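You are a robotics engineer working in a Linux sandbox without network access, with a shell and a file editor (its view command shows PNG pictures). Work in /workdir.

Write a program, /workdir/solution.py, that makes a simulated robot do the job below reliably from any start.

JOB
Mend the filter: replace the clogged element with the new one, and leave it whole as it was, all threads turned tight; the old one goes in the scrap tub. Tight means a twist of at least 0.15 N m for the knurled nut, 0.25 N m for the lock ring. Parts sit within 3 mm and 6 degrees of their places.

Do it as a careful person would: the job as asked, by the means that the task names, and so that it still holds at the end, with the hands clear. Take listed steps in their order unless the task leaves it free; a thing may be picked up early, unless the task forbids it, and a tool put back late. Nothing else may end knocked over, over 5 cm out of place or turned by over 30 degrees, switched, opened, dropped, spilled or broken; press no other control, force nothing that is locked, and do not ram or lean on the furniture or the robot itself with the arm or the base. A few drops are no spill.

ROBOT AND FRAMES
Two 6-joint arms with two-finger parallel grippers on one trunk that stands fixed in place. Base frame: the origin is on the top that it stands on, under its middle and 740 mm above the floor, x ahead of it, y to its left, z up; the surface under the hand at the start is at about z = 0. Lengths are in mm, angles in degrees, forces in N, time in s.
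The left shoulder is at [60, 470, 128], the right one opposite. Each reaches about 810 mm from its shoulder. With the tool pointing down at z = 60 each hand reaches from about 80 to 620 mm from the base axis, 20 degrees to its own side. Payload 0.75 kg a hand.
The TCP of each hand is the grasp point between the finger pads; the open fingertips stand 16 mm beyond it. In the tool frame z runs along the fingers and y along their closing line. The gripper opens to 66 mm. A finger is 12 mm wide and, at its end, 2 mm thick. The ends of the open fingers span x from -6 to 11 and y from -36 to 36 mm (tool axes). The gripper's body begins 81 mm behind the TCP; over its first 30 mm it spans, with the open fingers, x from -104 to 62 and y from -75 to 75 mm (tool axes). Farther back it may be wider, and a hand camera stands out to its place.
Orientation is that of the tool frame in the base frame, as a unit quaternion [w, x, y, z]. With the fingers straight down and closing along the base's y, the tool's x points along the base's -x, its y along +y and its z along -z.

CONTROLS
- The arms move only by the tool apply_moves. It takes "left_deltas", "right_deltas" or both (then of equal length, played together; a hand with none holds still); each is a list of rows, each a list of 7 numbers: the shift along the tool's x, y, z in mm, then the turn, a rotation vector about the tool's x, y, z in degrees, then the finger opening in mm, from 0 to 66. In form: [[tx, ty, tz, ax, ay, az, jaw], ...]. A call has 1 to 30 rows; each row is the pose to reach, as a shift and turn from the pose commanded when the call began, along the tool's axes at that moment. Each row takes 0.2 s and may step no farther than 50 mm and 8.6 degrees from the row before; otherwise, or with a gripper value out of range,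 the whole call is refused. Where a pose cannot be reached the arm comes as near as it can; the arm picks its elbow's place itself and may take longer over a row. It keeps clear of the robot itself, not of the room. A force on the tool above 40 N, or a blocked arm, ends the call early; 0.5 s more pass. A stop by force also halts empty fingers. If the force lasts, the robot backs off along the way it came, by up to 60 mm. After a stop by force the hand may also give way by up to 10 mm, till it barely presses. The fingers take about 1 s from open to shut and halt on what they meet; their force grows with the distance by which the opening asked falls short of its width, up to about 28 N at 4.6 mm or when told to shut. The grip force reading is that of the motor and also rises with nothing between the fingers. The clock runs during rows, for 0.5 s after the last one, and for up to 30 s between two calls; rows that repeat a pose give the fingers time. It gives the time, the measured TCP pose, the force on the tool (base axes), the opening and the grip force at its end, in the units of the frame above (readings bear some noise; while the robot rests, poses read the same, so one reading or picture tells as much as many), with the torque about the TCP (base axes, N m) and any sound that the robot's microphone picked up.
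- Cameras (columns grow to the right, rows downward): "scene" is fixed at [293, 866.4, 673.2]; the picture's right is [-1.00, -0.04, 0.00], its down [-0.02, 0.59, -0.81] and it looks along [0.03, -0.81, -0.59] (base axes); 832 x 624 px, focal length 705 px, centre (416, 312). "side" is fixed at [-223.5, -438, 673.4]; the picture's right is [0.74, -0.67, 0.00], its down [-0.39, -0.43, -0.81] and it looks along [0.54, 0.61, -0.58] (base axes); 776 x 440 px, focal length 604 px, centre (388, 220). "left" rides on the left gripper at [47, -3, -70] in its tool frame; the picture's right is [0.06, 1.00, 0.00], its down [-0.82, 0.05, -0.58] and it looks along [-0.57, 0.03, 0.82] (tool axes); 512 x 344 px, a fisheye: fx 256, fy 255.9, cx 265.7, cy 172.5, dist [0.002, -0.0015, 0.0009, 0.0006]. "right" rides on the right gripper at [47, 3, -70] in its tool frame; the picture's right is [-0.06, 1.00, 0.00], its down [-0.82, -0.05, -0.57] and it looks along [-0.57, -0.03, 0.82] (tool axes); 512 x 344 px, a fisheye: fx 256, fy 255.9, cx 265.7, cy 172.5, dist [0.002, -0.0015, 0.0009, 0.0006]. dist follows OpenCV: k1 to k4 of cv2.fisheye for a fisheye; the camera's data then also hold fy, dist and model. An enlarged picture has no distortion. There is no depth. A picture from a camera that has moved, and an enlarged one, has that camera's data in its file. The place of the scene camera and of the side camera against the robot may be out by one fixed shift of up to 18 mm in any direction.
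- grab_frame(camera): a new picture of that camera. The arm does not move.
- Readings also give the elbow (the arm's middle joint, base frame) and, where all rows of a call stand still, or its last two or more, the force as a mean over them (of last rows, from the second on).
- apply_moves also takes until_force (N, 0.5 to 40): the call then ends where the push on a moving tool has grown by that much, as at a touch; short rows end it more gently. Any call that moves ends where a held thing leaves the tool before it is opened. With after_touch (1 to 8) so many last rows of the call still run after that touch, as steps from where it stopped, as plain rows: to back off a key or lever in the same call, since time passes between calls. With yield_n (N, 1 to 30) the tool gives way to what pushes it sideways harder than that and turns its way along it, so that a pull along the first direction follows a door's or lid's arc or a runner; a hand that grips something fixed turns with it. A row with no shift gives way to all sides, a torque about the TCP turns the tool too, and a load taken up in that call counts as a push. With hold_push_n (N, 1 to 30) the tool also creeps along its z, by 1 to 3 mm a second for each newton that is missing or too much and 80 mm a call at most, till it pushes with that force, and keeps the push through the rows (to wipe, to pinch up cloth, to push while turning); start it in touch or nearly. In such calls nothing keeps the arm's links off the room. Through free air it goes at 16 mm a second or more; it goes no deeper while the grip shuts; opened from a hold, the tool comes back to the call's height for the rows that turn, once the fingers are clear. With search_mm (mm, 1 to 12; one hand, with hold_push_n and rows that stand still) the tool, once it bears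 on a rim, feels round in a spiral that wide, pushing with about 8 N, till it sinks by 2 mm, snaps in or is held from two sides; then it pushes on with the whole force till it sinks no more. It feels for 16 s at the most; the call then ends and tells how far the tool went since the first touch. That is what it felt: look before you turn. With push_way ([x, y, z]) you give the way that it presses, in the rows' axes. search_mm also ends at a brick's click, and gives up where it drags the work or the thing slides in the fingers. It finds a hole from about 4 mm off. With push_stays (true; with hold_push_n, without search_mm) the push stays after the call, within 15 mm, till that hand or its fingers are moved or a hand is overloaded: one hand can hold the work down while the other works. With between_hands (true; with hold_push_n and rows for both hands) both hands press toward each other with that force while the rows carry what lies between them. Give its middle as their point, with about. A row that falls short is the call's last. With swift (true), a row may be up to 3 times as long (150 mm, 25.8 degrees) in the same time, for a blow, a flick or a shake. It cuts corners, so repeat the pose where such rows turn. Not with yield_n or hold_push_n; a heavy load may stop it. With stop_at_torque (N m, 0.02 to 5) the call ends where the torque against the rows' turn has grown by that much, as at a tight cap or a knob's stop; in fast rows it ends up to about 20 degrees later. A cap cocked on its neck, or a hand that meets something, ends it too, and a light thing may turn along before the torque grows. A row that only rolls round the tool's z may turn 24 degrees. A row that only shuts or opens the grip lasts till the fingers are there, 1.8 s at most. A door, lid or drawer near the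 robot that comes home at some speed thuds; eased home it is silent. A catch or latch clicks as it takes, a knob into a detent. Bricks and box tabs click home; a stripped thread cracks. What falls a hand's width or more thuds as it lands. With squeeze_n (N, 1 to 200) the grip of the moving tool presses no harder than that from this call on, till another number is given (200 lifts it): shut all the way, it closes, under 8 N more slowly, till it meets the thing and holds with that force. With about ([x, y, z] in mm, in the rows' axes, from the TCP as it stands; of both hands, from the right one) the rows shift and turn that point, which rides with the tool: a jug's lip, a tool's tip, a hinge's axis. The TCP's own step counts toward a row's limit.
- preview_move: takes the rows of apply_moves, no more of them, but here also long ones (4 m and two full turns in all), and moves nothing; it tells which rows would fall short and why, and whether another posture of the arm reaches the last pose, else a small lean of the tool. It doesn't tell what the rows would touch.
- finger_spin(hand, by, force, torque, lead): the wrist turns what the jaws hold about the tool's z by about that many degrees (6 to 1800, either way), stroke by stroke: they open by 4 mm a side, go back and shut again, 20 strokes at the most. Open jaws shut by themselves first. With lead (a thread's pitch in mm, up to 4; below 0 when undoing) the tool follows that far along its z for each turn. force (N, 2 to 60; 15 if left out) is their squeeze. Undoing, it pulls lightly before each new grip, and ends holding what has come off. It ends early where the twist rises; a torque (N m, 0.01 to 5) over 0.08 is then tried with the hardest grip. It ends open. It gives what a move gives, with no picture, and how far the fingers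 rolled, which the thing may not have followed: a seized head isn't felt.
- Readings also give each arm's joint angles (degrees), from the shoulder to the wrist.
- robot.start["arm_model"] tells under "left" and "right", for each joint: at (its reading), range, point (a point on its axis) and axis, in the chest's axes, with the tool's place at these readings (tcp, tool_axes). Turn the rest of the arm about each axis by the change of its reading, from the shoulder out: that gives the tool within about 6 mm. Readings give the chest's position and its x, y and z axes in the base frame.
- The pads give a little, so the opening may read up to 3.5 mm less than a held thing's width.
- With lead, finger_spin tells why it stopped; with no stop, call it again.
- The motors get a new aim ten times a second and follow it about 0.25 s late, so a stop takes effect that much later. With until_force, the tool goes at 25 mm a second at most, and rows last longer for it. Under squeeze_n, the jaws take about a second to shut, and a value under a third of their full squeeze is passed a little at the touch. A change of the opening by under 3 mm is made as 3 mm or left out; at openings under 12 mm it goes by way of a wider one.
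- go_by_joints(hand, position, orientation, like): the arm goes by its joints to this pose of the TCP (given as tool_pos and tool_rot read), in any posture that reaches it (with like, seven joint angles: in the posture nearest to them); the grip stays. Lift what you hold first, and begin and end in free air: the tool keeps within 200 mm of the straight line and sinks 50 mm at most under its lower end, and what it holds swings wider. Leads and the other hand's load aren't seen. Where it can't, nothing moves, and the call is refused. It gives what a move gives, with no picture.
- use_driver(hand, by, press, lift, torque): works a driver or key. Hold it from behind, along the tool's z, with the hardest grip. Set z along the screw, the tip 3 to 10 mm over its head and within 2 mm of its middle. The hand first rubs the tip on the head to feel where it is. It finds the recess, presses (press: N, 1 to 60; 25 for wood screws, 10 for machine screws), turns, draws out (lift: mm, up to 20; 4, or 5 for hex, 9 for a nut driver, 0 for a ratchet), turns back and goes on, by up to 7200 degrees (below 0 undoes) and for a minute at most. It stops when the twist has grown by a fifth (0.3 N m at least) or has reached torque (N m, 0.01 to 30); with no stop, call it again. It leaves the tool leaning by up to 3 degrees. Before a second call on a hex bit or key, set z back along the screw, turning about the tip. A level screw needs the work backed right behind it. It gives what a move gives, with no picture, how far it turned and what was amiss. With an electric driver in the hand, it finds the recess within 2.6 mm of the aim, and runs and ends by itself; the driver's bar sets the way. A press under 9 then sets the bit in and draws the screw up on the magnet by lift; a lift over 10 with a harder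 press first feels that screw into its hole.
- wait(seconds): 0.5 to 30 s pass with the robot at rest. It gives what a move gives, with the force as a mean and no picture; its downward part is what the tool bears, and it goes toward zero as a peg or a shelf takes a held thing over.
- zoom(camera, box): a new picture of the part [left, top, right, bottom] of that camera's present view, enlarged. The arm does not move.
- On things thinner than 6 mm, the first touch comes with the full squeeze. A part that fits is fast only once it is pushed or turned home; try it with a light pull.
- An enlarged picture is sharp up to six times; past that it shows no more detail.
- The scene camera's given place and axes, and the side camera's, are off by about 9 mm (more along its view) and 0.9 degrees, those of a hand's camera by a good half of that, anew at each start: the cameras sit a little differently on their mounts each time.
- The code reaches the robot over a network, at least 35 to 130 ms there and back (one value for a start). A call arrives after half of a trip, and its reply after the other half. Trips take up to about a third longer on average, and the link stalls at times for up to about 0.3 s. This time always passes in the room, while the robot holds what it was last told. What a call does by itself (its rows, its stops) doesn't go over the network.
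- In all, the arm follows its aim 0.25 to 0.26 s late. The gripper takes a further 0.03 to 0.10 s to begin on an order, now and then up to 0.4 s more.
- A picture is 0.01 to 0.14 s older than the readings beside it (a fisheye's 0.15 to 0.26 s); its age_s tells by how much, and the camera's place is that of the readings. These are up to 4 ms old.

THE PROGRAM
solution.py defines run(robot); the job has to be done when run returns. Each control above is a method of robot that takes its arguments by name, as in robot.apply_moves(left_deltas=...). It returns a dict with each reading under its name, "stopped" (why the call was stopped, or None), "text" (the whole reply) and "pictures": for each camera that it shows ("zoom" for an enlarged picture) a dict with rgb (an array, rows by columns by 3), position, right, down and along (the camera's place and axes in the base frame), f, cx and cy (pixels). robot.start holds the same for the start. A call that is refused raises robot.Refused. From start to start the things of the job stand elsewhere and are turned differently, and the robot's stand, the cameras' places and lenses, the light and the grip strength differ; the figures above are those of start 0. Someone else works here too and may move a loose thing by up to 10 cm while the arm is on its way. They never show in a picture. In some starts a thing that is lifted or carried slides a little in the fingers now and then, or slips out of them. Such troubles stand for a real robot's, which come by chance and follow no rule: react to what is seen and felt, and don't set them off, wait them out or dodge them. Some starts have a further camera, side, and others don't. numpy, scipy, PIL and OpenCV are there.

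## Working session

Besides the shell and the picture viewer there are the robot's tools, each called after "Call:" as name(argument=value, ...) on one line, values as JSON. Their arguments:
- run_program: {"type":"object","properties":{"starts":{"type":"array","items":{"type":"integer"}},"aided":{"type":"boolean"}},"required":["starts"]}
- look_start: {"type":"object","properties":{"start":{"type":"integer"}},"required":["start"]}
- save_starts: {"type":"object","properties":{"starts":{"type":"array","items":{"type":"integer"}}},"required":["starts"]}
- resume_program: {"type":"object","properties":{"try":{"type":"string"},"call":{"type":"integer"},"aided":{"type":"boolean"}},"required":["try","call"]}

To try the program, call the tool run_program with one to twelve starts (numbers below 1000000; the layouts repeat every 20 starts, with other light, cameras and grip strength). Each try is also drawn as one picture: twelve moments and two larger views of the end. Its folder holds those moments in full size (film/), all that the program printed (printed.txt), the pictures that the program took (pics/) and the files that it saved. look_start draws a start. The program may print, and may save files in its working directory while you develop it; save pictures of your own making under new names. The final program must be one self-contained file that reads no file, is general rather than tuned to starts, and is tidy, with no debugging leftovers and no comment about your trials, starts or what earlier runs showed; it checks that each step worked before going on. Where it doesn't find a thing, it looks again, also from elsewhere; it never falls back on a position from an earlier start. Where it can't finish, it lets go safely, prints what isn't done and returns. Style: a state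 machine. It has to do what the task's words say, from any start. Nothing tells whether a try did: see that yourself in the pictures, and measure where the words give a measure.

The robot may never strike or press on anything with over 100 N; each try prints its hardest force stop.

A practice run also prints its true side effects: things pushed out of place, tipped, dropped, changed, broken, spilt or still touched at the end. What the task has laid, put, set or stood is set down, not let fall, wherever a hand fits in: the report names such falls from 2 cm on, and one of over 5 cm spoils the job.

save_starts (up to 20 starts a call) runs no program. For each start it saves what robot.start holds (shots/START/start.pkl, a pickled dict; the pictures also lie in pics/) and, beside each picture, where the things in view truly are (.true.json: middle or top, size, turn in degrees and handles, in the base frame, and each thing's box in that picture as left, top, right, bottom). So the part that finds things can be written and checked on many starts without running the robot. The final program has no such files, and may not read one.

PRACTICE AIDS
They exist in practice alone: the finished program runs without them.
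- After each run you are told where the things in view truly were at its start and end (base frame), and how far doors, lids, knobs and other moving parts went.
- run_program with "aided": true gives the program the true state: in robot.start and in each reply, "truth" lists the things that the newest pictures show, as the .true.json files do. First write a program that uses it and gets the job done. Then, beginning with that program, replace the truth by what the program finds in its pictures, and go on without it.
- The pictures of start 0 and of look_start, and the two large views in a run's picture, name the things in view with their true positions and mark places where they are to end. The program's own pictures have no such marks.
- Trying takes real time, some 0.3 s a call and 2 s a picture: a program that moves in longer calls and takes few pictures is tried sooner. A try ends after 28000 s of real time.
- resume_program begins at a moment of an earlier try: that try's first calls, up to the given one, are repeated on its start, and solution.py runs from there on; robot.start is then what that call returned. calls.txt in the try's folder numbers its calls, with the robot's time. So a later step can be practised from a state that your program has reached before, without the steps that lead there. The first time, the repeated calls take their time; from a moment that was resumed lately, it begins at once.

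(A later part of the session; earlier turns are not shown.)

Call:
run_program(starts=[0,1,2,3,5,7,8,12,13,15], aided=true)

```text
start 0: the program ran to its end; ended at 84 s after 43 calls; force stops 0; side effects: none; picture: runs/020_start0/film.png
truly, at the start (base frame, mm): swirl vane middle [320.0, 150.0, 76.0], turned -90.0 degrees; new element middle [428.0, -16.0, 18.0], turned 24.0 degrees; end seal middle [320.0, 150.0, 122.0], turned -90.0 degrees; baffle disc middle [320.0, 150.0, 133.0], turned -90.0 degrees; clear filter bowl middle [320.0, 150.0, 120.0], turned -90.0 degrees; knurled nut middle [320.0, 150.0, 145.0], turned -90.0 degrees; lock ring middle [320.0, 150.0, 64.0], turned -90.0 degrees; bowl guard middle [320.0, 150.0, 121.0], turned -90.0 degrees; clogged element middle [320.0, 150.0, 100.0], turned -90.0 degrees; scrap tub top [350.0, -180.0, 4.0], turned -90.0 degrees; scrap tub middle [350.0, -180.0, 23.0], turned -90.0 degrees; leaflet middle [584.0, 282.0, 133.0], turned -106.0 degrees
truly, at the end (base frame, mm): swirl vane middle [320.0, 150.0, 76.0], turned -90.0 degrees; new element middle [428.0, -16.0, 18.0], turned 24.0 degrees; end seal middle [320.0, 150.0, 122.0], turned -90.0 degrees; baffle disc middle [320.0, 150.0, 133.0], turned -90.0 degrees; clear filter bowl middle [320.0, 150.0, 120.0], turned -90.0 degrees; lock ring middle [320.0, 150.0, 64.0], turned -90.0 degrees; bowl guard middle [320.0, 150.0, 121.0], turned -90.0 degrees; clogged element middle [320.0, 150.0, 100.0], turned -90.0 degrees; scrap tub top [350.0, -180.0, 4.0], turned -90.0 degrees; leaflet middle [584.0, 282.0, 133.0], turned -106.0 degrees; scrap tub middle [350.0, -180.0, 23.0], turned -90.0 degrees

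start 1: the program ran to its end; ended at 79 s after 41 calls; force stops 0; side effects: none; picture: runs/020_start1/film.png
truly, at the start (base frame, mm): swirl vane middle [320.0, 150.0, 76.0], turned -90.0 degrees; new element middle [502.0, 22.0, 18.0], turned -47.0 degrees; end seal middle [320.0, 150.0, 122.0], turned -90.0 degrees; baffle disc middle [320.0, 150.0, 133.0], turned -90.0 degrees; clear filter bowl middle [320.0, 150.0, 120.0], turned -90.0 degrees; knurled nut middle [320.0, 150.0, 145.0], turned -90.0 degrees; lock ring middle [320.0, 150.0, 64.0], turned -90.0 degrees; bowl guard middle [320.0, 150.0, 121.0], turned -90.0 degrees; clogged element middle [320.0, 150.0, 100.0], turned -90.0 degrees; scrap tub top [263.0, -40.0, 4.0], turned -78.0 degrees; leaflet middle [648.0, 140.0, 133.0], turned -90.0 degrees
truly, at the end (base frame, mm): swirl vane middle [320.0, 150.0, 76.0], turned -90.0 degrees; new element middle [502.0, 22.0, 18.0], turned -47.0 degrees; end seal middle [320.0, 150.0, 122.0], turned -90.0 degrees; baffle disc middle [320.0, 150.0, 133.0], turned -90.0 degrees; clear filter bowl middle [320.0, 150.0, 120.0], turned -90.0 degrees; knurled nut middle [320.0, 150.0, 145.0], turned -90.0 degrees; lock ring middle [320.0, 150.0, 64.0], turned -90.0 degrees; bowl guard middle [320.0, 150.0, 121.0], turned -90.0 degrees; clogged element middle [320.0, 150.0, 100.0], turned -90.0 degrees; scrap tub top [263.0, -40.0, 4.0], turned -78.0 degrees; scrap tub middle [263.0, -40.0, 23.0], turned -78.0 degrees; leaflet middle [648.0, 140.0, 133.0], turned -90.0 degrees

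start 2: the program ran to its end; ended at 82 s after 41 calls; force stops 0; side effects: none; picture: runs/020_start2/film.png
truly, at the start (base frame, mm): swirl vane middle [320.0, 50.0, 76.0], turned -90.0 degrees; new element middle [342.0, -95.0, 18.0], turned -78.0 degrees; baffle disc middle [320.0, 50.0, 133.0], turned -90.0 degrees; clear filter bowl middle [320.0, 50.0, 120.0], turned -90.0 degrees; knurled nut middle [320.0, 50.0, 145.0], turned -90.0 degrees; lock ring middle [320.0, 50.0, 64.0], turned -90.0 degrees; bowl guard middle [320.0, 50.0, 121.0], turned -90.0 degrees; clogged element middle [320.0, 50.0, 100.0], turned -90.0 degrees; scrap tub top [212.0, -105.0, 4.0], turned 136.0 degrees; scrap tub middle [212.0, -105.0, 23.0], turned 136.0 degrees; leaflet middle [534.0, -73.0, 133.0], turned -91.0 degrees
truly, at the end (base frame, mm): swirl vane middle [320.0, 50.0, 76.0], turned -90.0 degrees; new element middle [342.0, -95.0, 18.0], turned -78.0 degrees; end seal middle [320.0, 50.0, 122.0], turned -90.0 degrees; baffle disc middle [320.0, 50.0, 133.0], turned -90.0 degrees; clear filter bowl middle [320.0, 50.0, 120.0], turned -90.0 degrees; knurled nut middle [320.0, 50.0, 145.0], turned -90.0 degrees; lock ring middle [320.0, 50.0, 64.0], turned -90.0 degrees; bowl guard middle [320.0, 50.0, 121.0], turned -90.0 degrees; clogged element middle [320.0, 50.0, 100.0], turned -90.0 degrees; scrap tub top [212.0, -105.0, 4.0], turned 136.0 degrees; scrap tub middle [212.0, -105.0, 23.0], turned 136.0 degrees; leaflet middle [534.0, -73.0, 133.0], turned -91.0 degrees

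start 3: the program ran to its end; ended at 81 s after 43 calls; force stops 0; side effects: none; picture: runs/020_start3/film.png
truly, at the start (base frame, mm): swirl vane middle [270.0, 100.0, 76.0], turned -90.0 degrees; new element middle [158.0, 20.0, 18.0], turned 154.0 degrees; baffle disc middle [270.0, 100.0, 133.0], turned -90.0 degrees; clear filter bowl middle [270.0, 100.0, 120.0], turned -90.0 degrees; knurled nut middle [270.0, 100.0, 145.0], turned -90.0 degrees; lock ring middle [270.0, 100.0, 64.0], turned -90.0 degrees; bowl guard middle [270.0, 100.0, 121.0], turned -90.0 degrees; clogged element middle [270.0, 100.0, 100.0], turned -90.0 degrees; scrap tub top [290.0, -96.0, 4.0], turned -95.0 degrees; leaflet middle [561.0, 122.0, 133.0], turned -70.0 degrees; scrap tub middle [290.0, -96.0, 23.0], turned -95.0 degrees; air hose parcel middle [620.0, -430.0, 45.0], turned -85.0 degrees
truly, at the end (base frame, mm): swirl vane middle [270.0, 100.0, 76.0], turned -90.0 degrees; new element middle [158.0, 20.0, 18.0], turned 154.0 degrees; end seal middle [270.0, 100.0, 122.0], turned -90.0 degrees; baffle disc middle [270.0, 100.0, 133.0], turned -90.0 degrees; clear filter bowl middle [270.0, 100.0, 120.0], turned -90.0 degrees; knurled nut middle [270.0, 100.0, 145.0], turned -90.0 degrees; lock ring middle [270.0, 100.0, 64.0], turned -90.0 degrees; bowl guard middle [270.0, 100.0, 121.0], turned -90.0 degrees; clogged element middle [270.0, 100.0, 100.0], turned -90.0 degrees; scrap tub top [290.0, -96.0, 4.0], turned -95.0 degrees; scrap tub middle [290.0, -96.0, 23.0], turned -95.0 degrees; leaflet middle [561.0, 122.0, 133.0], turned -70.0 degrees; air hose parcel middle [620.0, -430.0, 45.0], turned -85.0 degrees

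start 5: the program ran to its end; ended at 79 s after 43 calls; force stops 0; side effects: none; picture: runs/020_start5/film.png
truly, at the start (base frame, mm): swirl vane middle [270.0, 150.0, 76.0], turned -90.0 degrees; new element middle [329.0, -39.0, 18.0], turned -111.0 degrees; end seal middle [270.0, 150.0, 122.0], turned -90.0 degrees; baffle disc middle [270.0, 150.0, 133.0], turned -90.0 degrees; clear filter bowl middle [270.0, 150.0, 120.0], turned -90.0 degrees; knurled nut middle [270.0, 150.0, 145.0], turned -90.0 degrees; lock ring middle [270.0, 150.0, 64.0], turned -90.0 degrees; bowl guard middle [270.0, 150.0, 121.0], turned -90.0 degrees; clogged element middle [270.0, 150.0, 100.0], turned -90.0 degrees; scrap tub top [214.0, -9.0, 4.0], turned -86.0 degrees; leaflet middle [549.0, 222.0, 133.0], turned -107.0 degrees; scrap tub middle [214.0, -9.0, 23.0], turned -86.0 degrees; air hose parcel middle [620.0, -380.0, 45.0], turned -85.0 degrees
truly, at the end (base frame, mm): swirl vane middle [270.0, 150.0, 76.0], turned -90.0 degrees; new element middle [329.0, -39.0, 18.0], turned -111.0 degrees; end seal middle [270.0, 150.0, 122.0], turned -90.0 degrees; baffle disc middle [270.0, 150.0, 133.0], turned -90.0 degrees; clear filter bowl middle [270.0, 150.0, 120.0], turned -90.0 degrees; knurled nut middle [270.0, 150.0, 145.0], turned -90.0 degrees; lock ring middle [270.0, 150.0, 64.0], turned -90.0 degrees; bowl guard middle [270.0, 150.0, 121.0], turned -90.0 degrees; clogged element middle [270.0, 150.0, 100.0], turned -90.0 degrees; scrap tub top [214.0, -9.0, 4.0], turned -86.0 degrees; scrap tub middle [214.0, -9.0, 23.0], turned -86.0 degrees; leaflet middle [549.0, 222.0, 133.0], turned -107.0 degrees; air hose parcel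 middle [620.0, -380.0, 45.0], turned -85.0 degrees

start 7: the program ran to its end; ended at 82 s after 43 calls; force stops 0; side effects: none; picture: runs/020_start7/film.png
truly, at the start (base frame, mm): swirl vane middle [270.0, 150.0, 76.0], turned -90.0 degrees; new element middle [136.0, 17.0, 18.0], turned 59.0 degrees; clear filter bowl middle [270.0, 150.0, 120.0], turned -90.0 degrees; knurled nut middle [270.0, 150.0, 145.0], turned -90.0 degrees; lock ring middle [270.0, 150.0, 64.0], turned -90.0 degrees; bowl guard middle [270.0, 150.0, 121.0], turned -90.0 degrees; clogged element middle [270.0, 150.0, 100.0], turned -90.0 degrees; scrap tub top [352.0, 4.0, 4.0], turned -166.0 degrees; scrap tub middle [352.0, 4.0, 23.0], turned -166.0 degrees; leaflet middle [615.0, 255.0, 133.0], turned -81.0 degrees; air hose parcel middle [620.0, -380.0, 45.0], turned -85.0 degrees
truly, at the end (base frame, mm): swirl vane middle [270.0, 150.0, 76.0], turned -90.0 degrees; new element middle [136.0, 17.0, 18.0], turned 59.0 degrees; end seal middle [270.0, 150.0, 122.0], turned -90.0 degrees; baffle disc middle [270.0, 150.0, 133.0], turned -90.0 degrees; clear filter bowl middle [270.0, 150.0, 120.0], turned -90.0 degrees; knurled nut middle [270.0, 150.0, 145.0], turned -90.0 degrees; lock ring middle [270.0, 150.0, 64.0], turned -90.0 degrees; bowl guard middle [270.0, 150.0, 121.0], turned -90.0 degrees; clogged element middle [270.0, 150.0, 100.0], turned -90.0 degrees; scrap tub top [352.0, 4.0, 4.0], turned -166.0 degrees; scrap tub middle [352.0, 4.0, 23.0], turned -166.0 degrees; air hose parcel middle [620.0, -380.0, 45.0], turned -85.0 degrees; leaflet middle [615.0, 255.0, 133.0], turned -81.0 degrees

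start 8: the program ran to its end; ended at 30 s after 15 calls; force stops 0; side effects: none; picture: runs/020_start8/film.png
truly, at the start (base frame, mm): swirl vane middle [320.0, 50.0, 76.0], turned -90.0 degrees; new element middle [267.0, -33.0, 18.0], turned 105.0 degrees; clear filter bowl middle [320.0, 50.0, 120.0], turned -90.0 degrees; knurled nut middle [320.0, 50.0, 145.0], turned -90.0 degrees; lock ring middle [320.0, 50.0, 64.0], turned -90.0 degrees; bowl guard middle [320.0, 50.0, 121.0], turned -90.0 degrees; clogged element middle [320.0, 50.0, 100.0], turned -90.0 degrees; scrap tub top [388.0, -167.0, 4.0], turned -151.0 degrees; scrap tub middle [388.0, -167.0, 23.0], turned -151.0 degrees; leaflet middle [634.0, 45.0, 133.0], turned -94.0 degrees
truly, at the end (base frame, mm): swirl vane middle [320.0, 50.0, 76.0], turned -90.0 degrees; new element middle [267.0, -33.0, 18.0], turned 105.0 degrees; end seal middle [320.0, 50.0, 122.0], turned -90.0 degrees; baffle disc middle [320.0, 50.0, 133.0], turned -90.0 degrees; clear filter bowl middle [320.0, 50.0, 120.0], turned -90.0 degrees; knurled nut middle [320.0, 50.0, 145.0], turned -90.0 degrees; lock ring middle [320.0, 50.0, 64.0], turned -90.0 degrees; bowl guard middle [320.0, 50.0, 121.0], turned -90.0 degrees; clogged element middle [320.0, 50.0, 100.0], turned -90.0 degrees; scrap tub top [388.0, -167.0, 4.0], turned -151.0 degrees; scrap tub middle [388.0, -167.0, 23.0], turned -151.0 degrees; leaflet middle [634.0, 45.0, 133.0], turned -94.0 degrees

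start 12: the program ran to its end; ended at 83 s after 43 calls; force stops 0; side effects: none; picture: runs/020_start12/film.png
truly, at the start (base frame, mm): swirl vane middle [270.0, 100.0, 76.0], turned -90.0 degrees; new element middle [370.0, 173.0, 18.0], turned 83.0 degrees; clear filter bowl middle [270.0, 100.0, 120.0], turned -90.0 degrees; knurled nut middle [270.0, 100.0, 145.0], turned -90.0 degrees; lock ring middle [270.0, 100.0, 64.0], turned -90.0 degrees; bowl guard middle [270.0, 100.0, 121.0], turned -90.0 degrees; clogged element middle [270.0, 100.0, 100.0], turned -90.0 degrees; scrap tub top [201.0, -57.0, 4.0], turned 154.0 degrees; scrap tub middle [201.0, -57.0, 23.0], turned 154.0 degrees; leaflet middle [566.0, 185.0, 133.0], turned -75.0 degrees
truly, at the end (base frame, mm): swirl vane middle [270.0, 100.0, 76.0], turned -90.0 degrees; new element middle [370.0, 173.0, 18.0], turned 83.0 degrees; end seal middle [270.0, 100.0, 122.0], turned -90.0 degrees; baffle disc middle [270.0, 100.0, 133.0], turned -90.0 degrees; clear filter bowl middle [270.0, 100.0, 120.0], turned -90.0 degrees; knurled nut middle [270.0, 100.0, 145.0], turned -90.0 degrees; lock ring middle [270.0, 100.0, 64.0], turned -90.0 degrees; bowl guard middle [270.0, 100.0, 121.0], turned -90.0 degrees; clogged element middle [270.0, 100.0, 100.0], turned -90.0 degrees; scrap tub top [201.0, -57.0, 4.0], turned 154.0 degrees; scrap tub middle [201.0, -57.0, 23.0], turned 154.0 degrees; leaflet middle [566.0, 185.0, 133.0], turned -75.0 degrees; air hose parcel middle [620.0, -430.0, 45.0], turned -85.0 degrees

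start 13: the program ran to its end; ended at 83 s after 43 calls; force stops 0; side effects: none; picture: runs/020_start13/film.png
truly, at the start (base frame, mm): swirl vane middle [270.0, 150.0, 76.0], turned -90.0 degrees; new element middle [135.0, 49.0, 18.0], turned 116.0 degrees; baffle disc middle [270.0, 150.0, 133.0], turned -90.0 degrees; clear filter bowl middle [270.0, 150.0, 120.0], turned -90.0 degrees; knurled nut middle [270.0, 150.0, 145.0], turned -90.0 degrees; lock ring middle [270.0, 150.0, 64.0], turned -90.0 degrees; bowl guard middle [270.0, 150.0, 121.0], turned -90.0 degrees; clogged element middle [270.0, 150.0, 100.0], turned -90.0 degrees; scrap tub top [300.0, -180.0, 4.0], turned -90.0 degrees; leaflet middle [550.0, 267.0, 133.0], turned -88.0 degrees; scrap tub middle [300.0, -180.0, 23.0], turned -90.0 degrees; air hose parcel middle [620.0, -380.0, 45.0], turned -85.0 degrees
truly, at the end (base frame, mm): swirl vane middle [270.0, 150.0, 76.0], turned -90.0 degrees; new element middle [135.0, 49.0, 18.0], turned 116.0 degrees; end seal middle [270.0, 150.0, 122.0], turned -90.0 degrees; baffle disc middle [270.0, 150.0, 133.0], turned -90.0 degrees; clear filter bowl middle [270.0, 150.0, 120.0], turned -90.0 degrees; knurled nut middle [270.0, 150.0, 145.0], turned -90.0 degrees; lock ring middle [270.0, 150.0, 64.0], turned -90.0 degrees; bowl guard middle [270.0, 150.0, 121.0], turned -90.0 degrees; clogged element middle [270.0, 150.0, 100.0], turned -90.0 degrees; scrap tub top [300.0, -180.0, 4.0], turned -90.0 degrees; leaflet middle [550.0, 267.0, 133.0], turned -88.0 degrees; scrap tub middle [300.0, -180.0, 23.0], turned -90.0 degrees; air hose parcel middle [620.0, -380.0, 45.0], turned -85.0 degrees

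start 15: the program ran to its end; ended at 81 s after 41 calls; force stops 0; side effects: none; picture: runs/020_start15/film.png
truly, at the start (base frame, mm): swirl vane middle [320.0, 150.0, 76.0], turned -90.0 degrees; new element middle [486.0, 180.0, 18.0], turned -153.0 degrees; clear filter bowl middle [320.0, 150.0, 120.0], turned -90.0 degrees; knurled nut middle [320.0, 150.0, 145.0], turned -90.0 degrees; lock ring middle [320.0, 150.0, 64.0], turned -90.0 degrees; bowl guard middle [320.0, 150.0, 121.0], turned -90.0 degrees; clogged element middle [320.0, 150.0, 100.0], turned -90.0 degrees; scrap tub top [350.0, -180.0, 4.0], turned -90.0 degrees; leaflet middle [625.0, 76.0, 133.0], turned -91.0 degrees; scrap tub middle [350.0, -180.0, 23.0], turned -90.0 degrees
truly, at the end (base frame, mm): swirl vane middle [320.0, 150.0, 76.0], turned -90.0 degrees; new element middle [486.0, 180.0, 18.0], turned -153.0 degrees; end seal middle [320.0, 150.0, 122.0], turned -90.0 degrees; baffle disc middle [320.0, 150.0, 133.0], turned -90.0 degrees; clear filter bowl middle [320.0, 150.0, 120.0], turned -90.0 degrees; knurled nut middle [320.0, 150.0, 145.0], turned -90.0 degrees; lock ring middle [320.0, 150.0, 64.0], turned -90.0 degrees; bowl guard middle [320.0, 150.0, 121.0], turned -90.0 degrees; clogged element middle [320.0, 150.0, 100.0], turned -90.0 degrees; scrap tub top [350.0, -180.0, 4.0], turned -90.0 degrees; scrap tub middle [350.0, -180.0, 23.0], turned -90.0 degrees; leaflet middle [625.0, 76.0, 133.0], turned -91.0 degrees
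```

```bash
cd /workdir; ls; ls runs | tail -15; wc -l src/*.py dev/*.py; cat src/a_geom.py src/b_vision.py
```

```text
__pycache__
dev
old
pics
runs
shots
solution.py
src
start0
015_start4
016_start4
017_start4
018_start4
019_start4
020_start0
020_start1
020_start12
020_start13
020_start15
020_start2
020_start3
020_start5
020_start7
020_start8
   161 src/a_geom.py
   186 src/b_vision.py
   211 src/c_things.py
   318 src/d_arm.py
   236 src/e_hands.py
   103 src/f_job.py
    43 dev/cal1.py
    52 dev/cal2.py
    35 dev/cal3.py
    40 dev/cal4.py
     5 dev/cls.py
    27 dev/e1.py
    43 dev/e10.py
    31 dev/e11.py
    28 dev/e2.py
    21 dev/e3.py
    34 dev/e4.py
    25 dev/e5.py
    31 dev/e6.py
    24 dev/e7.py
    25 dev/e8.py
    30 dev/e9.py
    33 dev/fing.py
    91 dev/hooks.py
    18 dev/id.py
     9 dev/id2.py
    73 dev/lib0.py
    13 dev/mos.py
    25 dev/off.py
   163 dev/px.py
    11 dev/s1.py
    21 dev/sag.py
    66 dev/vis0.py
  2232 total
"""Replaces the clogged element of the air filter.

A state machine (Job) takes the filter apart, swaps the element and builds the filter up again. The hand cameras
first measure the arms' own errors on the filter; after that all poses are true ones, in mm and degrees.
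"""
import heapq
from collections import Counter, namedtuple
from itertools import product

import cv2
import numpy as np

UP = np.array([0., 0., 1.])
UPRIGHT = np.eye(3)
DOWN = np.diag([-1., 1., -1.])      # the tool with its fingers straight down
PAD = np.array([3., 0., 10.])       # the point between the pads, in the tool frame, that grips a part's axis
OPEN = 66.

Pose = namedtuple('Pose', 'p R')


class Setback(Exception):
    """A step did not work."""


# ---------------------------------------------------------------- geometry

def turn(vec):
    """Rotation matrix of a rotation vector in degrees."""
    return cv2.Rodrigues(np.radians(np.asarray(vec, float)))[0]


def turn_of(R):
    """Rotation vector, in degrees, of a rotation matrix."""
    w = np.array([R[2, 1] - R[1, 2], R[0, 2] - R[2, 0], R[1, 0] - R[0, 1]]) / 2
    s, c = np.linalg.norm(w), (np.trace(R) - 1) / 2
    if s < 1e-6 and c < 0:
        return np.degrees(cv2.Rodrigues(R)[0].ravel())
    return np.degrees(w * np.arctan2(s, c) / max(s, 1e-12))


def from_quat(q):
    w, *v = np.array(q, float) / np.linalg.norm(q)
    s = np.linalg.norm(v)
    return turn(np.array(v) * np.degrees(2 * np.arctan2(s, w)) / max(s, 1e-12))


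def to_quat(R):
    v = np.radians(turn_of(R))
    a = np.linalg.norm(v)
    return [float(np.cos(a / 2)), *map(float, v * np.sin(a / 2) / max(a, 1e-12))]


def nearest_rotation(M):
    U, _, V = np.linalg.svd(M)
    return U @ V


def facing(yaw, tilt=0., roll=0.):
    """Tool orientation with the fingers down, raised by tilt toward the heading yaw, and rolled about themselves."""
    return turn([0, 0, yaw]) @ turn([0, -tilt, 0]) @ turn([0, 0, roll]) @ DOWN


def heading(v):
    return float(np.degrees(np.arctan2(v[1], v[0])))


def along(yaw):
    return np.array([np.cos(np.radians(yaw)), np.sin(np.radians(yaw)), 0.])


def wrap(angle):
    return (angle + 180) % 360 - 180


def unit(v):
    return v / (np.linalg.norm(v, axis=-1, keepdims=True) + 1e-12)


def at(xy, z):
    return np.array([xy[0], xy[1], z], float)


def flat(v):
    """Horizontal length."""
    return np.hypot(v[..., 0], v[..., 1])


def around(count):
    """Horizontal unit vectors, evenly spread."""
    angles = np.arange(count) * 2 * np.pi / count
    return np.c_[np.cos(angles), np.sin(angles), np.zeros(count)]


def table_grid(step):
    x, y = np.mgrid[-90:800:step, -600:800:step]
    return np.dstack([x, y, 0 * x]).astype(float)


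def solve(residual, x, sigma, soft=None, centre=None, rounds=4):
    """Gauss-Newton fit with a prior of width sigma; residuals beyond soft count ever less.

    Returns the fit and its information matrix."""
    x, sigma = np.array(x, float), np.asarray(sigma, float)
    centre = np.zeros(len(x)) if centre is None else centre
    steps = np.diag(np.minimum(sigma, 1) * 0.01)
    for _ in range(rounds):
        r = residual(x)
        J = np.array([(residual(x + d) - r) / d.sum() for d in steps]).T
        w = np.ones(len(r)) if soft is None else 1 / (1 + (r / soft) ** 2)
        H = J.T @ (J * w[:, None]) + np.diag(sigma ** -2.)
        x = x - np.linalg.solve(H, J.T @ (w * r) + (x - centre) / sigma ** 2)
    return x, H


class Chain:
    """Kinematics of one arm, from the model that the robot gives."""

    def __init__(self, model, chest):
        self.live = [k for k, a in enumerate(model['axis']) if any(a)]
        self.home = np.array(model['at'])[self.live]
        self.range = np.array(model['range'])[self.live]
        self.points = np.array(model['point'])[self.live] + chest
        self.axes = unit(np.array(model['axis'])[self.live])
        self.tcp = np.array(model['tcp']) + chest
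        self.tool = nearest_rotation(np.array(model['tool_axes']).T)
        self.shoulder = self.points[1]

    def frames(self, q):
        R, t, points, axes = np.eye(3), np.zeros(3), [], []
        for point, axis, angle in zip(self.points, self.axes, q - self.home):
            points.append(R @ point + t)
            axes.append(R @ axis)
            Q = turn(axis * angle)
            t, R = t + R @ (point - Q @ point), R @ Q
        return R @ self.tcp + t, R @ self.tool, np.array(points), np.array(axes)

    def pose(self, q):
        return Pose(*self.frames(q)[:2])

    def joints(self, p, R, q):
        """Joint angles near q for the pose, or None if there are none."""
        for _ in range(40):
            p1, R1, points, axes = self.frames(q)
            e = np.r_[p - p1, 3 * turn_of(R @ R1.T)]
            if np.abs(e).max() < 0.005:
                return q
            J = np.r_[np.radians(np.cross(axes, p1 - points)).T, 3 * axes.T]
            dq = np.linalg.solve(J.T @ J + 1e-3 * np.eye(6), J.T @ e)
            q = q + dq * min(1, 20 / np.abs(dq).max())
        return None

    def weight(self, q):
        """Rough gravity torque on each joint, in N m."""
        p, R, P, A = self.frames(q)
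        masses = ((0.8, 0.3 * P[1] + 0.7 * P[2], 2), (0.8, (P[2] + P[4]) / 2, 3), (0.9, p - R @ [15, 0, 105], 6))
        torque = np.zeros(6)
        for mass, c, n in masses:
            d = (c - P[:n]) * mass * 9.81e-3
            torque[:n] += d[:, 0] * A[:n, 1] - d[:, 1] * A[:n, 0]
        return torque


# ---------------------------------------------------------------- pictures

# Colours as tests on log red/green (u), log blue/green (v) and log brightness (w), each against the table's;
# glare marks the pixels whose red is cut off.
COLOURS = {
    'table': lambda u, v, w, glare: (np.hypot(u, v) < 0.13) & (w > -0.8),
    'black': lambda u, v, w, glare: w < -0.75,
    'dim': lambda u, v, w, glare: w < -0.4,
    'white': lambda u, v, w, glare: (np.hypot(u - 0.24, v - 0.1) < 0.14) & (w > -0.45),
    'blue': lambda u, v, w, glare: (v > 0.25) & (u < 0.15),
    'deep blue': lambda u, v, w, glare: (v > 0.58) & (u < 0.1),
    'orange': lambda u, v, w, glare: (u > 0.62 - 0.3 * glare) & (v < -0.3),
    'brass': lambda u, v, w, glare: (u > 0.1) & (u < 0.62) & (v < -0.3),
    'red': lambda u, v, w, glare: (u > 0.8 - 0.2 * glare) & (v > -0.3),
    'brown': lambda u, v, w, glare: (u > 0.31) & (u < 0.62) & (np.abs(v) < 0.16) & (w < 0),
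}


class Camera:
    """Projection of one picture."""

    def __init__(self, picture):
        self.f = picture['f']
        self.centre = np.array([picture['cx'], picture['cy']]) - 0.5
        self.size = np.array(picture['rgb'].shape[1::-1])
        self.fisheye = picture.get('model') == 'fisheye'
        self.p = np.array(picture['position'], float)
        self.R = nearest_rotation(np.array([picture['right'], picture['down'], picture['along']]).T)

    def project(self, points):
        d = (points - self.p) @ self.R
        if self.fisheye:
            r = np.hypot(d[..., :1], d[..., 1:2]) + 1e-9
            return self.centre + self.f * d[..., :2] / r * np.arctan2(r, d[..., 2:])
        return self.centre + self.f * d[..., :2] / np.maximum(d[..., 2:], 1)

    def shows(self, pixels, margin=0):
        return ((pixels >= margin) & (pixels <= self.size - 1 - margin)).all(-1)


class View(Camera):
    """A picture with its colours classed."""

    def __init__(self, picture):
        super().__init__(picture)
        self.image = picture['rgb'].astype(np.float32)
        log = np.log(cv2.GaussianBlur(self.image, (0, 0), 0.8) + 8)
        tones = np.dstack([log[..., 0] - log[..., 1], log[..., 2] - log[..., 1], log[..., 1]])
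        green = (tones[..., 0] < -0.12) & (np.abs(tones[..., 1] + 0.15) < 0.25) & (tones[..., 2] > 3.7)
        self.tones = tones - (np.median(tones[green], axis=0) if green.sum() > 50 else [-0.3, -0.2, 4.7])
        self.masks = {}

    def mask(self, name):
        """Pixels of a colour, as 'blue' or 'not blue'."""
        if name not in self.masks:
            if name.startswith('not '):
                self.masks[name] = 1 - self.mask(name[4:])
            else:
                self.masks[name] = COLOURS[name](*self.tones.transpose(2, 0, 1), self.image[..., 0] > 245).astype(np.float32)
        return self.masks[name]

    @staticmethod
    def sample(image, pixels):
        xy = pixels.reshape(-1, 2).astype(np.float32)
        rows = np.resize(xy, (len(xy) // 1000 + 1, 1000, 2))
        values = cv2.remap(image, rows, None, cv2.INTER_LINEAR, borderMode=cv2.BORDER_CONSTANT)
        return values.reshape(-1, *image.shape[2:])[:len(xy)].reshape(*pixels.shape[:-1], *image.shape[2:])

    def colour_at(self, name, points):
        return self.sample(self.mask(name), self.project(points))

    def edges(self, pixels, normals, inside, outside, reach):
        """Shifts along the normals to the edge between two colours, and where there is one."""
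        steps = np.arange(-reach - 6, reach + 6.01, 0.5)
        lines = pixels[:, None] + normals[:, None] * steps[:, None]
        k = np.arange(12, len(steps) - 12)
        a, b = (np.cumsum(self.sample(self.mask(c), lines), 1) for c in (inside, outside))
        fits = np.minimum(a[:, k - 3] - a[:, k - 9], b[:, k + 9] - b[:, k + 3]) > 3.6
        rgb = self.sample(self.image, lines)
        contrast = np.linalg.norm(rgb[:, k + 2] - rgb[:, k - 2], axis=2)
        best = k[np.argmax(fits * (contrast + 20) * (1 - 0.3 * np.abs(steps[k]) / reach), 1)]
        profile = rgb[np.arange(len(best))[:, None], best[:, None] + np.arange(-7, 8)]
        inner = profile[:, :4].mean(1, keepdims=True)
        jump = profile[:, -4:].mean(1, keepdims=True) - inner
        share = ((profile[:, 3:12] - inner) * jump).sum(2) / ((jump ** 2).sum(2) + 1e-6)
        shifts = steps[best] + (4.5 - np.clip(share, 0, 1).sum(1)) / 2
        return shifts, fits.any(1) & self.shows(pixels + normals * shifts[:, None], 6)


# ---------------------------------------------------------------- outlines

class Edge:
    """Points along an outline, with tangents, outward directions and the colours on its two sides."""

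    def __init__(self, points, tangents, outward, inside, outside):
        self.points = points
        self.tangents, self.outward = (np.broadcast_to(v, points.shape) for v in (tangents, outward))
        self.inside, self.outside = inside, outside

    def where(self, keep):
        return Edge(self.points[keep], self.tangents[keep], self.outward[keep], self.inside, self.outside)


def line(a, b, outward, count, inside, outside):
    a, b = np.array(a, float), np.array(b, float)
    points = a + (b - a) * (np.arange(count)[:, None] + 0.5) / count
    return Edge(points, unit(b - a), np.array(outward, float), inside, outside)


def circle(radius, z, inside, outside, count=72):
    out = around(count)
    return Edge(radius * out + z * UP, np.cross(UP, out), out, inside, outside)


def facing_eye(edge, eye):
    return ((eye - edge.points) * edge.outward).sum(1) > 0


def cylinder(eye, radius, foot, top, inside, outside):
    """Silhouette of a cylinder about the z axis, seen from eye: its top rim, its foot's rim and its two sides."""
    upper, lower = circle(radius, top, inside, outside), circle(radius, foot, inside, outside)
    edges = [upper.where(facing_eye(upper, eye) != (eye[2] > top)), lower.where(facing_eye(lower, eye) != (eye[2] < foot))]
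    if flat(eye) > 1.1 * radius:
        for side in (1, -1):
            out = along(heading(eye) + side * np.degrees(np.arccos(radius / flat(eye))))
            count = int(np.clip((top - foot) / 2, 3, 24))
            edges.append(line(at(radius * out, foot), at(radius * out, top), out, count, inside, outside))
    return edges


def finger_outline(gap):
    """Silhouette of the two fingertips, in the tool frame."""
    edges = []
    for side in (1, -1):
        y = side * gap / 2
        edges += [line([7.2, y, 16], [-1, y, 16], [0, -side, 0], 12, 'black', 'not black'),
                  line([8.5, y + side * 0.1, 15], [13.1, y + side * 2, 0.3], [1, 0, 0], 12, 'black', 'not black'),
                  line([-2.1, y, 15], [-6, y, -8], [0, -side, 0], 16, 'black', 'not black')]
    return edges


class Fit:
    """Pose of an outline fitted to a view. Shifts count along the frame's axes, turns about its pivot."""

    def __init__(self, view, outline, start, sigma, doubt, frame=UPRIGHT, pivot=0.):
        """Sigma bounds the three shifts and the three turns; edges are sought within doubt mm at first."""
        self.view, self.frame, self.start = view, frame, start
        self.pivot = pivot * start.R[:, 2]
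        self.x = np.zeros(6)
        widest = max(doubt * view.f / np.linalg.norm(start.p + self.pivot - view.p), 5)
        for reach in np.geomspace(widest, 4, int(np.log2(widest)) + 1).round():
            points, pixels, normals = self.measure(outline, reach)
            noise = max(0.5, reach / 6)
            self.x, self.information = solve(
                lambda x: ((self.pixels(points, x) - pixels) * normals).sum(1) / noise, self.x, sigma, soft=1, rounds=3)
        self.misses = np.abs(((self.pixels(points, self.x) - pixels) * normals).sum(1))
        self.count = int((self.misses < 1.5).sum())
        self.share = self.count / max(self.tried, 1)
        self.p, self.R = self.pose(self.x)

    def pose(self, x):
        p, R = self.start
        Q = turn(self.frame @ x[3:])
        return Pose(p + self.frame @ x[:3] + self.pivot - Q @ self.pivot, Q @ R)

    def pixels(self, points, x):
        p, R = self.pose(x)
        return self.view.project(p + points @ R.T)

    def measure(self, outline, reach):
        p, R = self.pose(self.x)
        found, self.tried = [(np.zeros((0, 3)), np.zeros((0, 2)), np.zeros((0, 2)))], 0
        for edge in outline(R.T @ (self.view.p - p)):
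            edge = edge.where(self.view.shows(self.pixels(edge.points, self.x), 6))
            if not len(edge.points):
                continue
            pixels = self.pixels(edge.points, self.x)
            normals = unit(self.pixels(edge.points + 0.1 * edge.tangents, self.x) - pixels)[:, ::-1] * [1, -1]
            outward = self.pixels(edge.points + 0.1 * edge.outward, self.x) - pixels
            normals *= np.sign((normals * outward).sum(1))[:, None]
            shifts, seen = self.view.edges(pixels, normals, edge.inside, edge.outside, reach)
            found.append((edge.points[seen], (pixels + normals * shifts[:, None])[seen], normals[seen]))
            self.tried += len(pixels)
        return map(np.concatenate, zip(*found))
```

```bash
cd /workdir; cat src/c_things.py
```

```text
# ---------------------------------------------------------------- things

DISC = np.array([[x, y, 0] for x, y in product(np.linspace(-1, 1, 41), repeat=2) if x * x + y * y <= 1])


class Thing:
    """Something to be found in pictures. Its frame has its origin in the middle of its foot, and z up.

    Its marks are groups of points that show a certain colour from most sides."""

    rests = [Pose(np.zeros(3), UPRIGHT)]        # the ways it can rest on the table
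    doubt, sigma = 6, [6, 6, .01, .01, .01, .01]

    def corners(self, pose, margin=0.):
        rim = (self.radius + margin) * around(8)
        return pose.p + np.vstack([rim, rim + self.height * UP]) @ pose.R.T

    def columns(self, pose):
        """The room it takes, as upright cylinders: x, y, radius and top."""
        return [[*pose.p[:2], self.radius, self.height]]

    def missing(self, view, pose):
        """Whether the view shows bare table where it should be."""
        return view.colour_at('table', pose.p + self.marks[0][0] @ pose.R.T).mean() > 0.6

    def guesses(self, view, spots, rests):
        """The likeliest poses in a view, on one of the spots."""
        ranked = []
        for rest in rests:
            marks = [(rest.p + points @ rest.R.T, colour) for points, colour in self.marks]
            near = spots[view.colour_at(marks[0][1], spots + marks[0][0][0]) > 0.5]
            scores = np.prod([view.colour_at(colour, near[:, None] + points).mean(1) for points, colour in marks], axis=0)
            for _ in range(3):
                if len(near) and scores.max() > 0.1:
                    beside = flat(near - near[scores.argmax()]) < self.radius
                    peak = near[beside & (scores > 0.95 * scores.max())].mean(0)
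                    ranked.append((scores.max(), Pose(peak + rest.p, rest.R)))
                    scores[beside] = 0
        return [pose for _, pose in sorted(ranked, key=lambda entry: -entry[0])[:4]]

    def fit(self, view, pose):
        return Fit(view, self.outline, pose, self.sigma, self.doubt, pivot=self.height / 2)


class Filter(Thing):
    """The whole filter, known by its blue base plate and by the lid of its guard."""

    name, radius, height = 'filter', 84, 176
    rests = [Pose(np.zeros(3), turn([0, 0, yaw])) for yaw in range(-90, 90, 10)]
    doubt, sigma = 20, [20, 20, 20, 4, 4, 6]
    marks = [(18 * around(12) + 167 * UP, 'orange'),
             (np.array([[s * x, r * y, z] for x, y, z in ((46, 50, 10), (25, 52, 10), (8, 64, 5), (8, 77, 5))
                        for s, r in product((1, -1), repeat=2)]), 'blue'),
             (np.array([[s * x, r * y, 0] for x, y in ((30, 74), (68, 0), (68, 40)) for s, r in product((1, -1), repeat=2)]), 'table')]

    def corners(self, pose, margin=0.):
        points = [[s * x, r * y, z] for x, y, z in ((55, 60, 0), (11, 83, 0), (22, 22, 170)) for s, r in product((1, -1), repeat=2)]
        return pose.p + (points + margin * np.sign(points) * [1, 1, 0]) @ pose.R.T

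    def plate(self, eye):
        """Silhouette of the base plate and of its two tabs."""
        edges = []

        def face(a, b, out, height, count):
            z = 0 if (eye[:2] - a) @ out > 0 else height
            edge = line(at(a, z), at(b, z), at(out, 0), count, 'blue', 'table')
            sight = np.abs(edge.points[:, None] + unit(eye - edge.points)[:, None] * np.arange(5, 200, 5)[:, None])
            hidden = (sight < [48, 32, 33]).all(2) | (sight < [32, 32, 53]).all(2) | (sight < [24, 24, 170]).all(2)
            edges.append(edge.where(~hidden.any(1)))

        (x, y, z), (tab_x, tab_y, tab_z) = (54.3, 59.2, 9.9), (11.25, 81.4, 4.7)
        for s in (1, -1):
            face([s * x, 3 - y], [s * x, y - 3], [s, 0], z, 30)
            face([2 - tab_x, s * tab_y], [tab_x - 2, s * tab_y], [0, s], tab_z, 8)
            for r in (1, -1):
                face([r * (tab_x + 3), s * y], [r * (x - 3), s * y], [0, s], z, 12)
                face([r * tab_x, s * (y + 3)], [r * tab_x, s * (tab_y - 2)], [r, 0], tab_z, 6)
        return edges

    def outline(self, eye):
        rim, hole = circle(25.9, 167.35, 'orange', 'not orange', 90), circle(10.85, 167.35, 'not orange', 'orange', 40)
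        return self.plate(eye) + [rim.where(~facing_eye(rim, eye)), hole.where(facing_eye(hole, eye))]


class Tub(Thing):
    name, radius, height, floor = 'scrap tub', 88, 45, 4
    rests = [Pose(np.zeros(3), turn([0, 0, yaw])) for yaw in range(0, 90, 15)]
    doubt, sigma = 12, [10, 10, .01, .01, .01, 10]
    square = around(16) / np.abs(around(16)).max(1, keepdims=True)
    marks = [(np.vstack([55 * square + 45 * UP, 55 * square]), 'red'), (np.vstack([75 * square + 45 * UP, 75 * square]), 'table')]

    def outline(self, eye):
        faces = [(65 * out, 50 * np.cross(UP, out), out, 0.5 if eye @ out > 65 else 45) for out in around(4)]
        return [line(at(middle - half, z), at(middle + half, z), out, 20, 'red', 'table') for middle, half, out, z in faces]

    def columns(self, pose):
        wall = 61 * around(48) / np.abs(around(48)).max(1, keepdims=True)
        return [[x, y, 5, self.height] for x, y, _ in pose.p + wall @ pose.R.T]


class Part(Thing):
    """A round part of the filter."""

    def __init__(self, name, colour, radius, height, seat, hold, tilts, squeeze):
        self.name, self.colour, self.radius, self.height = name, colour, radius, height
        self.seat = seat        # height of its foot in the whole filter
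        self.hold = hold        # height above its foot at which the pads take it
        self.tilts, self.squeeze = tilts, squeeze
        self.width = 2 * radius
        inner, outer = 0.65 * radius * around(8), (radius + 5) * around(12)
        self.marks = [(np.vstack([inner + height * UP, inner]), colour), (np.vstack([outer + height * UP, outer]), 'table')]

    def outline(self, eye, outside='table'):
        return cylinder(eye, self.radius, 0.4, self.height - 0.4, self.colour, outside)

    def free_outline(self, eye):
        """The outline against any background, with the part off the table."""
        return self.outline(eye, 'not ' + self.colour)


class Guard(Part):
    def outline(self, eye, outside='table'):
        hole = circle(10.85, self.height, 'not orange', 'orange', 40)
        return cylinder(eye, self.radius, 0, self.height, 'orange', outside)[:2] + [hole.where(facing_eye(hole, eye))]


class Bowl(Part):
    """The bowl is clear: what shows is its brass drain, and the lock ring round its foot."""

    HANG = 9.       # how far the ring hangs below the foot of the lifted bowl

    def __init__(self, *args):
        super().__init__(*args)
        self.width = 44
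        self.marks = [(np.vstack([[0, 0, 106], 3.5 * around(6) + 104 * UP]), 'brass'), (26.5 * around(16) + 19 * UP, 'dim'),
                      (36 * around(12), 'table')]

    def outline(self, eye, outside='table', hang=0.):
        drain = cylinder(eye, 7, 100, 105.5, 'brass', 'not brass') + cylinder(eye, 3.7, 105.5, 111.7, 'brass', 'not brass')[:1]
        return drain + cylinder(eye, 29.3, -hang, 18.5 - hang, 'dim', outside)[1:]

    def free_outline(self, eye):
        return self.outline(eye, 'table', self.HANG)


FILTER, TUB = Filter(), Tub()
GUARD = Guard('bowl guard', 'orange', 25.9, 92.2, 75.15, 73, (12, 25), 28)
BOWL = Bowl('bowl', 'brass', 29.5, 112, 64, 78, (12, 25), 20)
NUT = Part('knurled nut', 'brass', 12.2, 13, 139, 8.5, (0, 15, 30), 20)
BAFFLE = Part('baffle disc', 'deep blue', 17.5, 12, 127, 7.5, (0, 15, 30), 20)
SEAL = Part('end seal', 'red', 13.5, 9, 118, 7.5, (0, 15, 30), 18)
OLD = Part('clogged element', 'brown', 14.05, 36, 82, 20, (0, 15, 30, 45), 20)
NEW = Part('new element', 'white', 14.05, 36, 82, 20, (0, 15, 30, 45), 20)


class Bench:
    """What stands where."""

    CELL = 15.

    def __init__(self):
        self.cells, self.spots = table_grid(self.CELL), table_grid(4.).reshape(-1, 3)
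        self.bare = np.zeros(self.cells.shape[:2], bool)
        self.clutter = np.zeros((0, 4))
        self.filter = None
        self.stack = [OLD, SEAL, BAFFLE, NUT, BOWL, GUARD]      # the parts on the filter, from below
        self.places = {}                                        # the poses of the things on the table

    def record(self, view):
        """Notes where the view shows bare table. The rest counts as clutter, the higher the wider it is."""
        near = flat(self.cells - view.p) < 2 * view.p[2]
        self.bare |= near & (view.colour_at('table', self.cells[:, :, None] + 4 * around(4)).min(2) > 0.5)
        for thing, pose in [(FILTER, self.filter), *self.places.items()]:
            self.bare |= flat(self.cells - pose.p) < thing.radius + 12
        depth = cv2.distanceTransform((~self.bare).astype(np.uint8), cv2.DIST_L2, 3) * self.CELL
        rim = (depth > 0) & (depth < 130)
        self.clutter = np.c_[self.cells[rim][:, :2], np.full(rim.sum(), 8.), np.minimum(10 + 2.5 * depth[rim], 270)]

    def known_columns(self, but=None):
        x, y, _ = self.filter.p
        columns = [[x, y, 82, 12], [x, y, 60, 55], [x, y, 30, 177] if BOWL in self.stack else [x, y, 18, 152], [x, y, 30, 75]]
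        return np.array(columns + [c for thing, pose in self.places.items() if thing is not but for c in thing.columns(pose)])

    def columns(self, but=None):
        return np.vstack([self.known_columns(but), self.clutter])

    def hides(self, eye, point, thing):
        """Whether another known thing stands at a point or before it."""
        sight, columns = point + (eye - point) * np.linspace(0, 1, 80)[:, None], self.known_columns(thing)
        return bool(((flat(sight[:, None, :2] - columns[:, :2]) < columns[:, 2]) & (sight[:, 2:] < columns[:, 3])).any())

    def locate(self, view, thing, near=None, within=0.):
        """The best fit of a thing in a view, anywhere or near a pose; None if the view does not show it."""
        if near is None:
            guesses = thing.guesses(view, self.spots[flat(self.spots - view.p) < 3 * view.p[2]], thing.rests)
        else:
            guesses = thing.guesses(view, near.p + within * DISC, [Pose(np.zeros(3), near.R)])
        fits = [thing.fit(view, pose) for pose in guesses]
        fits = [fit for fit in fits if fit.count > 25 and fit.share > 0.45
                and (thing is FILTER or not self.hides(view.p, fit.p + thing.height * fit.R[:, 2], thing))]
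        return max(fits, key=lambda fit: fit.count, default=None)


def clearance(balls, columns):
    """The least distance between balls (x, y, z, radius) and upright columns (x, y, radius, top)."""
    near = columns[((columns[:, :2] > balls[:, :2].min(0) - 110) & (columns[:, :2] < balls[:, :2].max(0) + 110)).all(1)]
    beside, above = flat(balls[:, None, :2] - near[:, :2]) - near[:, 2], balls[:, 2:3] - near[:, 3]
    distance = np.where((beside > 0) & (above > 0), np.hypot(beside, above), np.maximum(beside, above))
    return float((distance - balls[:, 3:]).min(initial=100))
```

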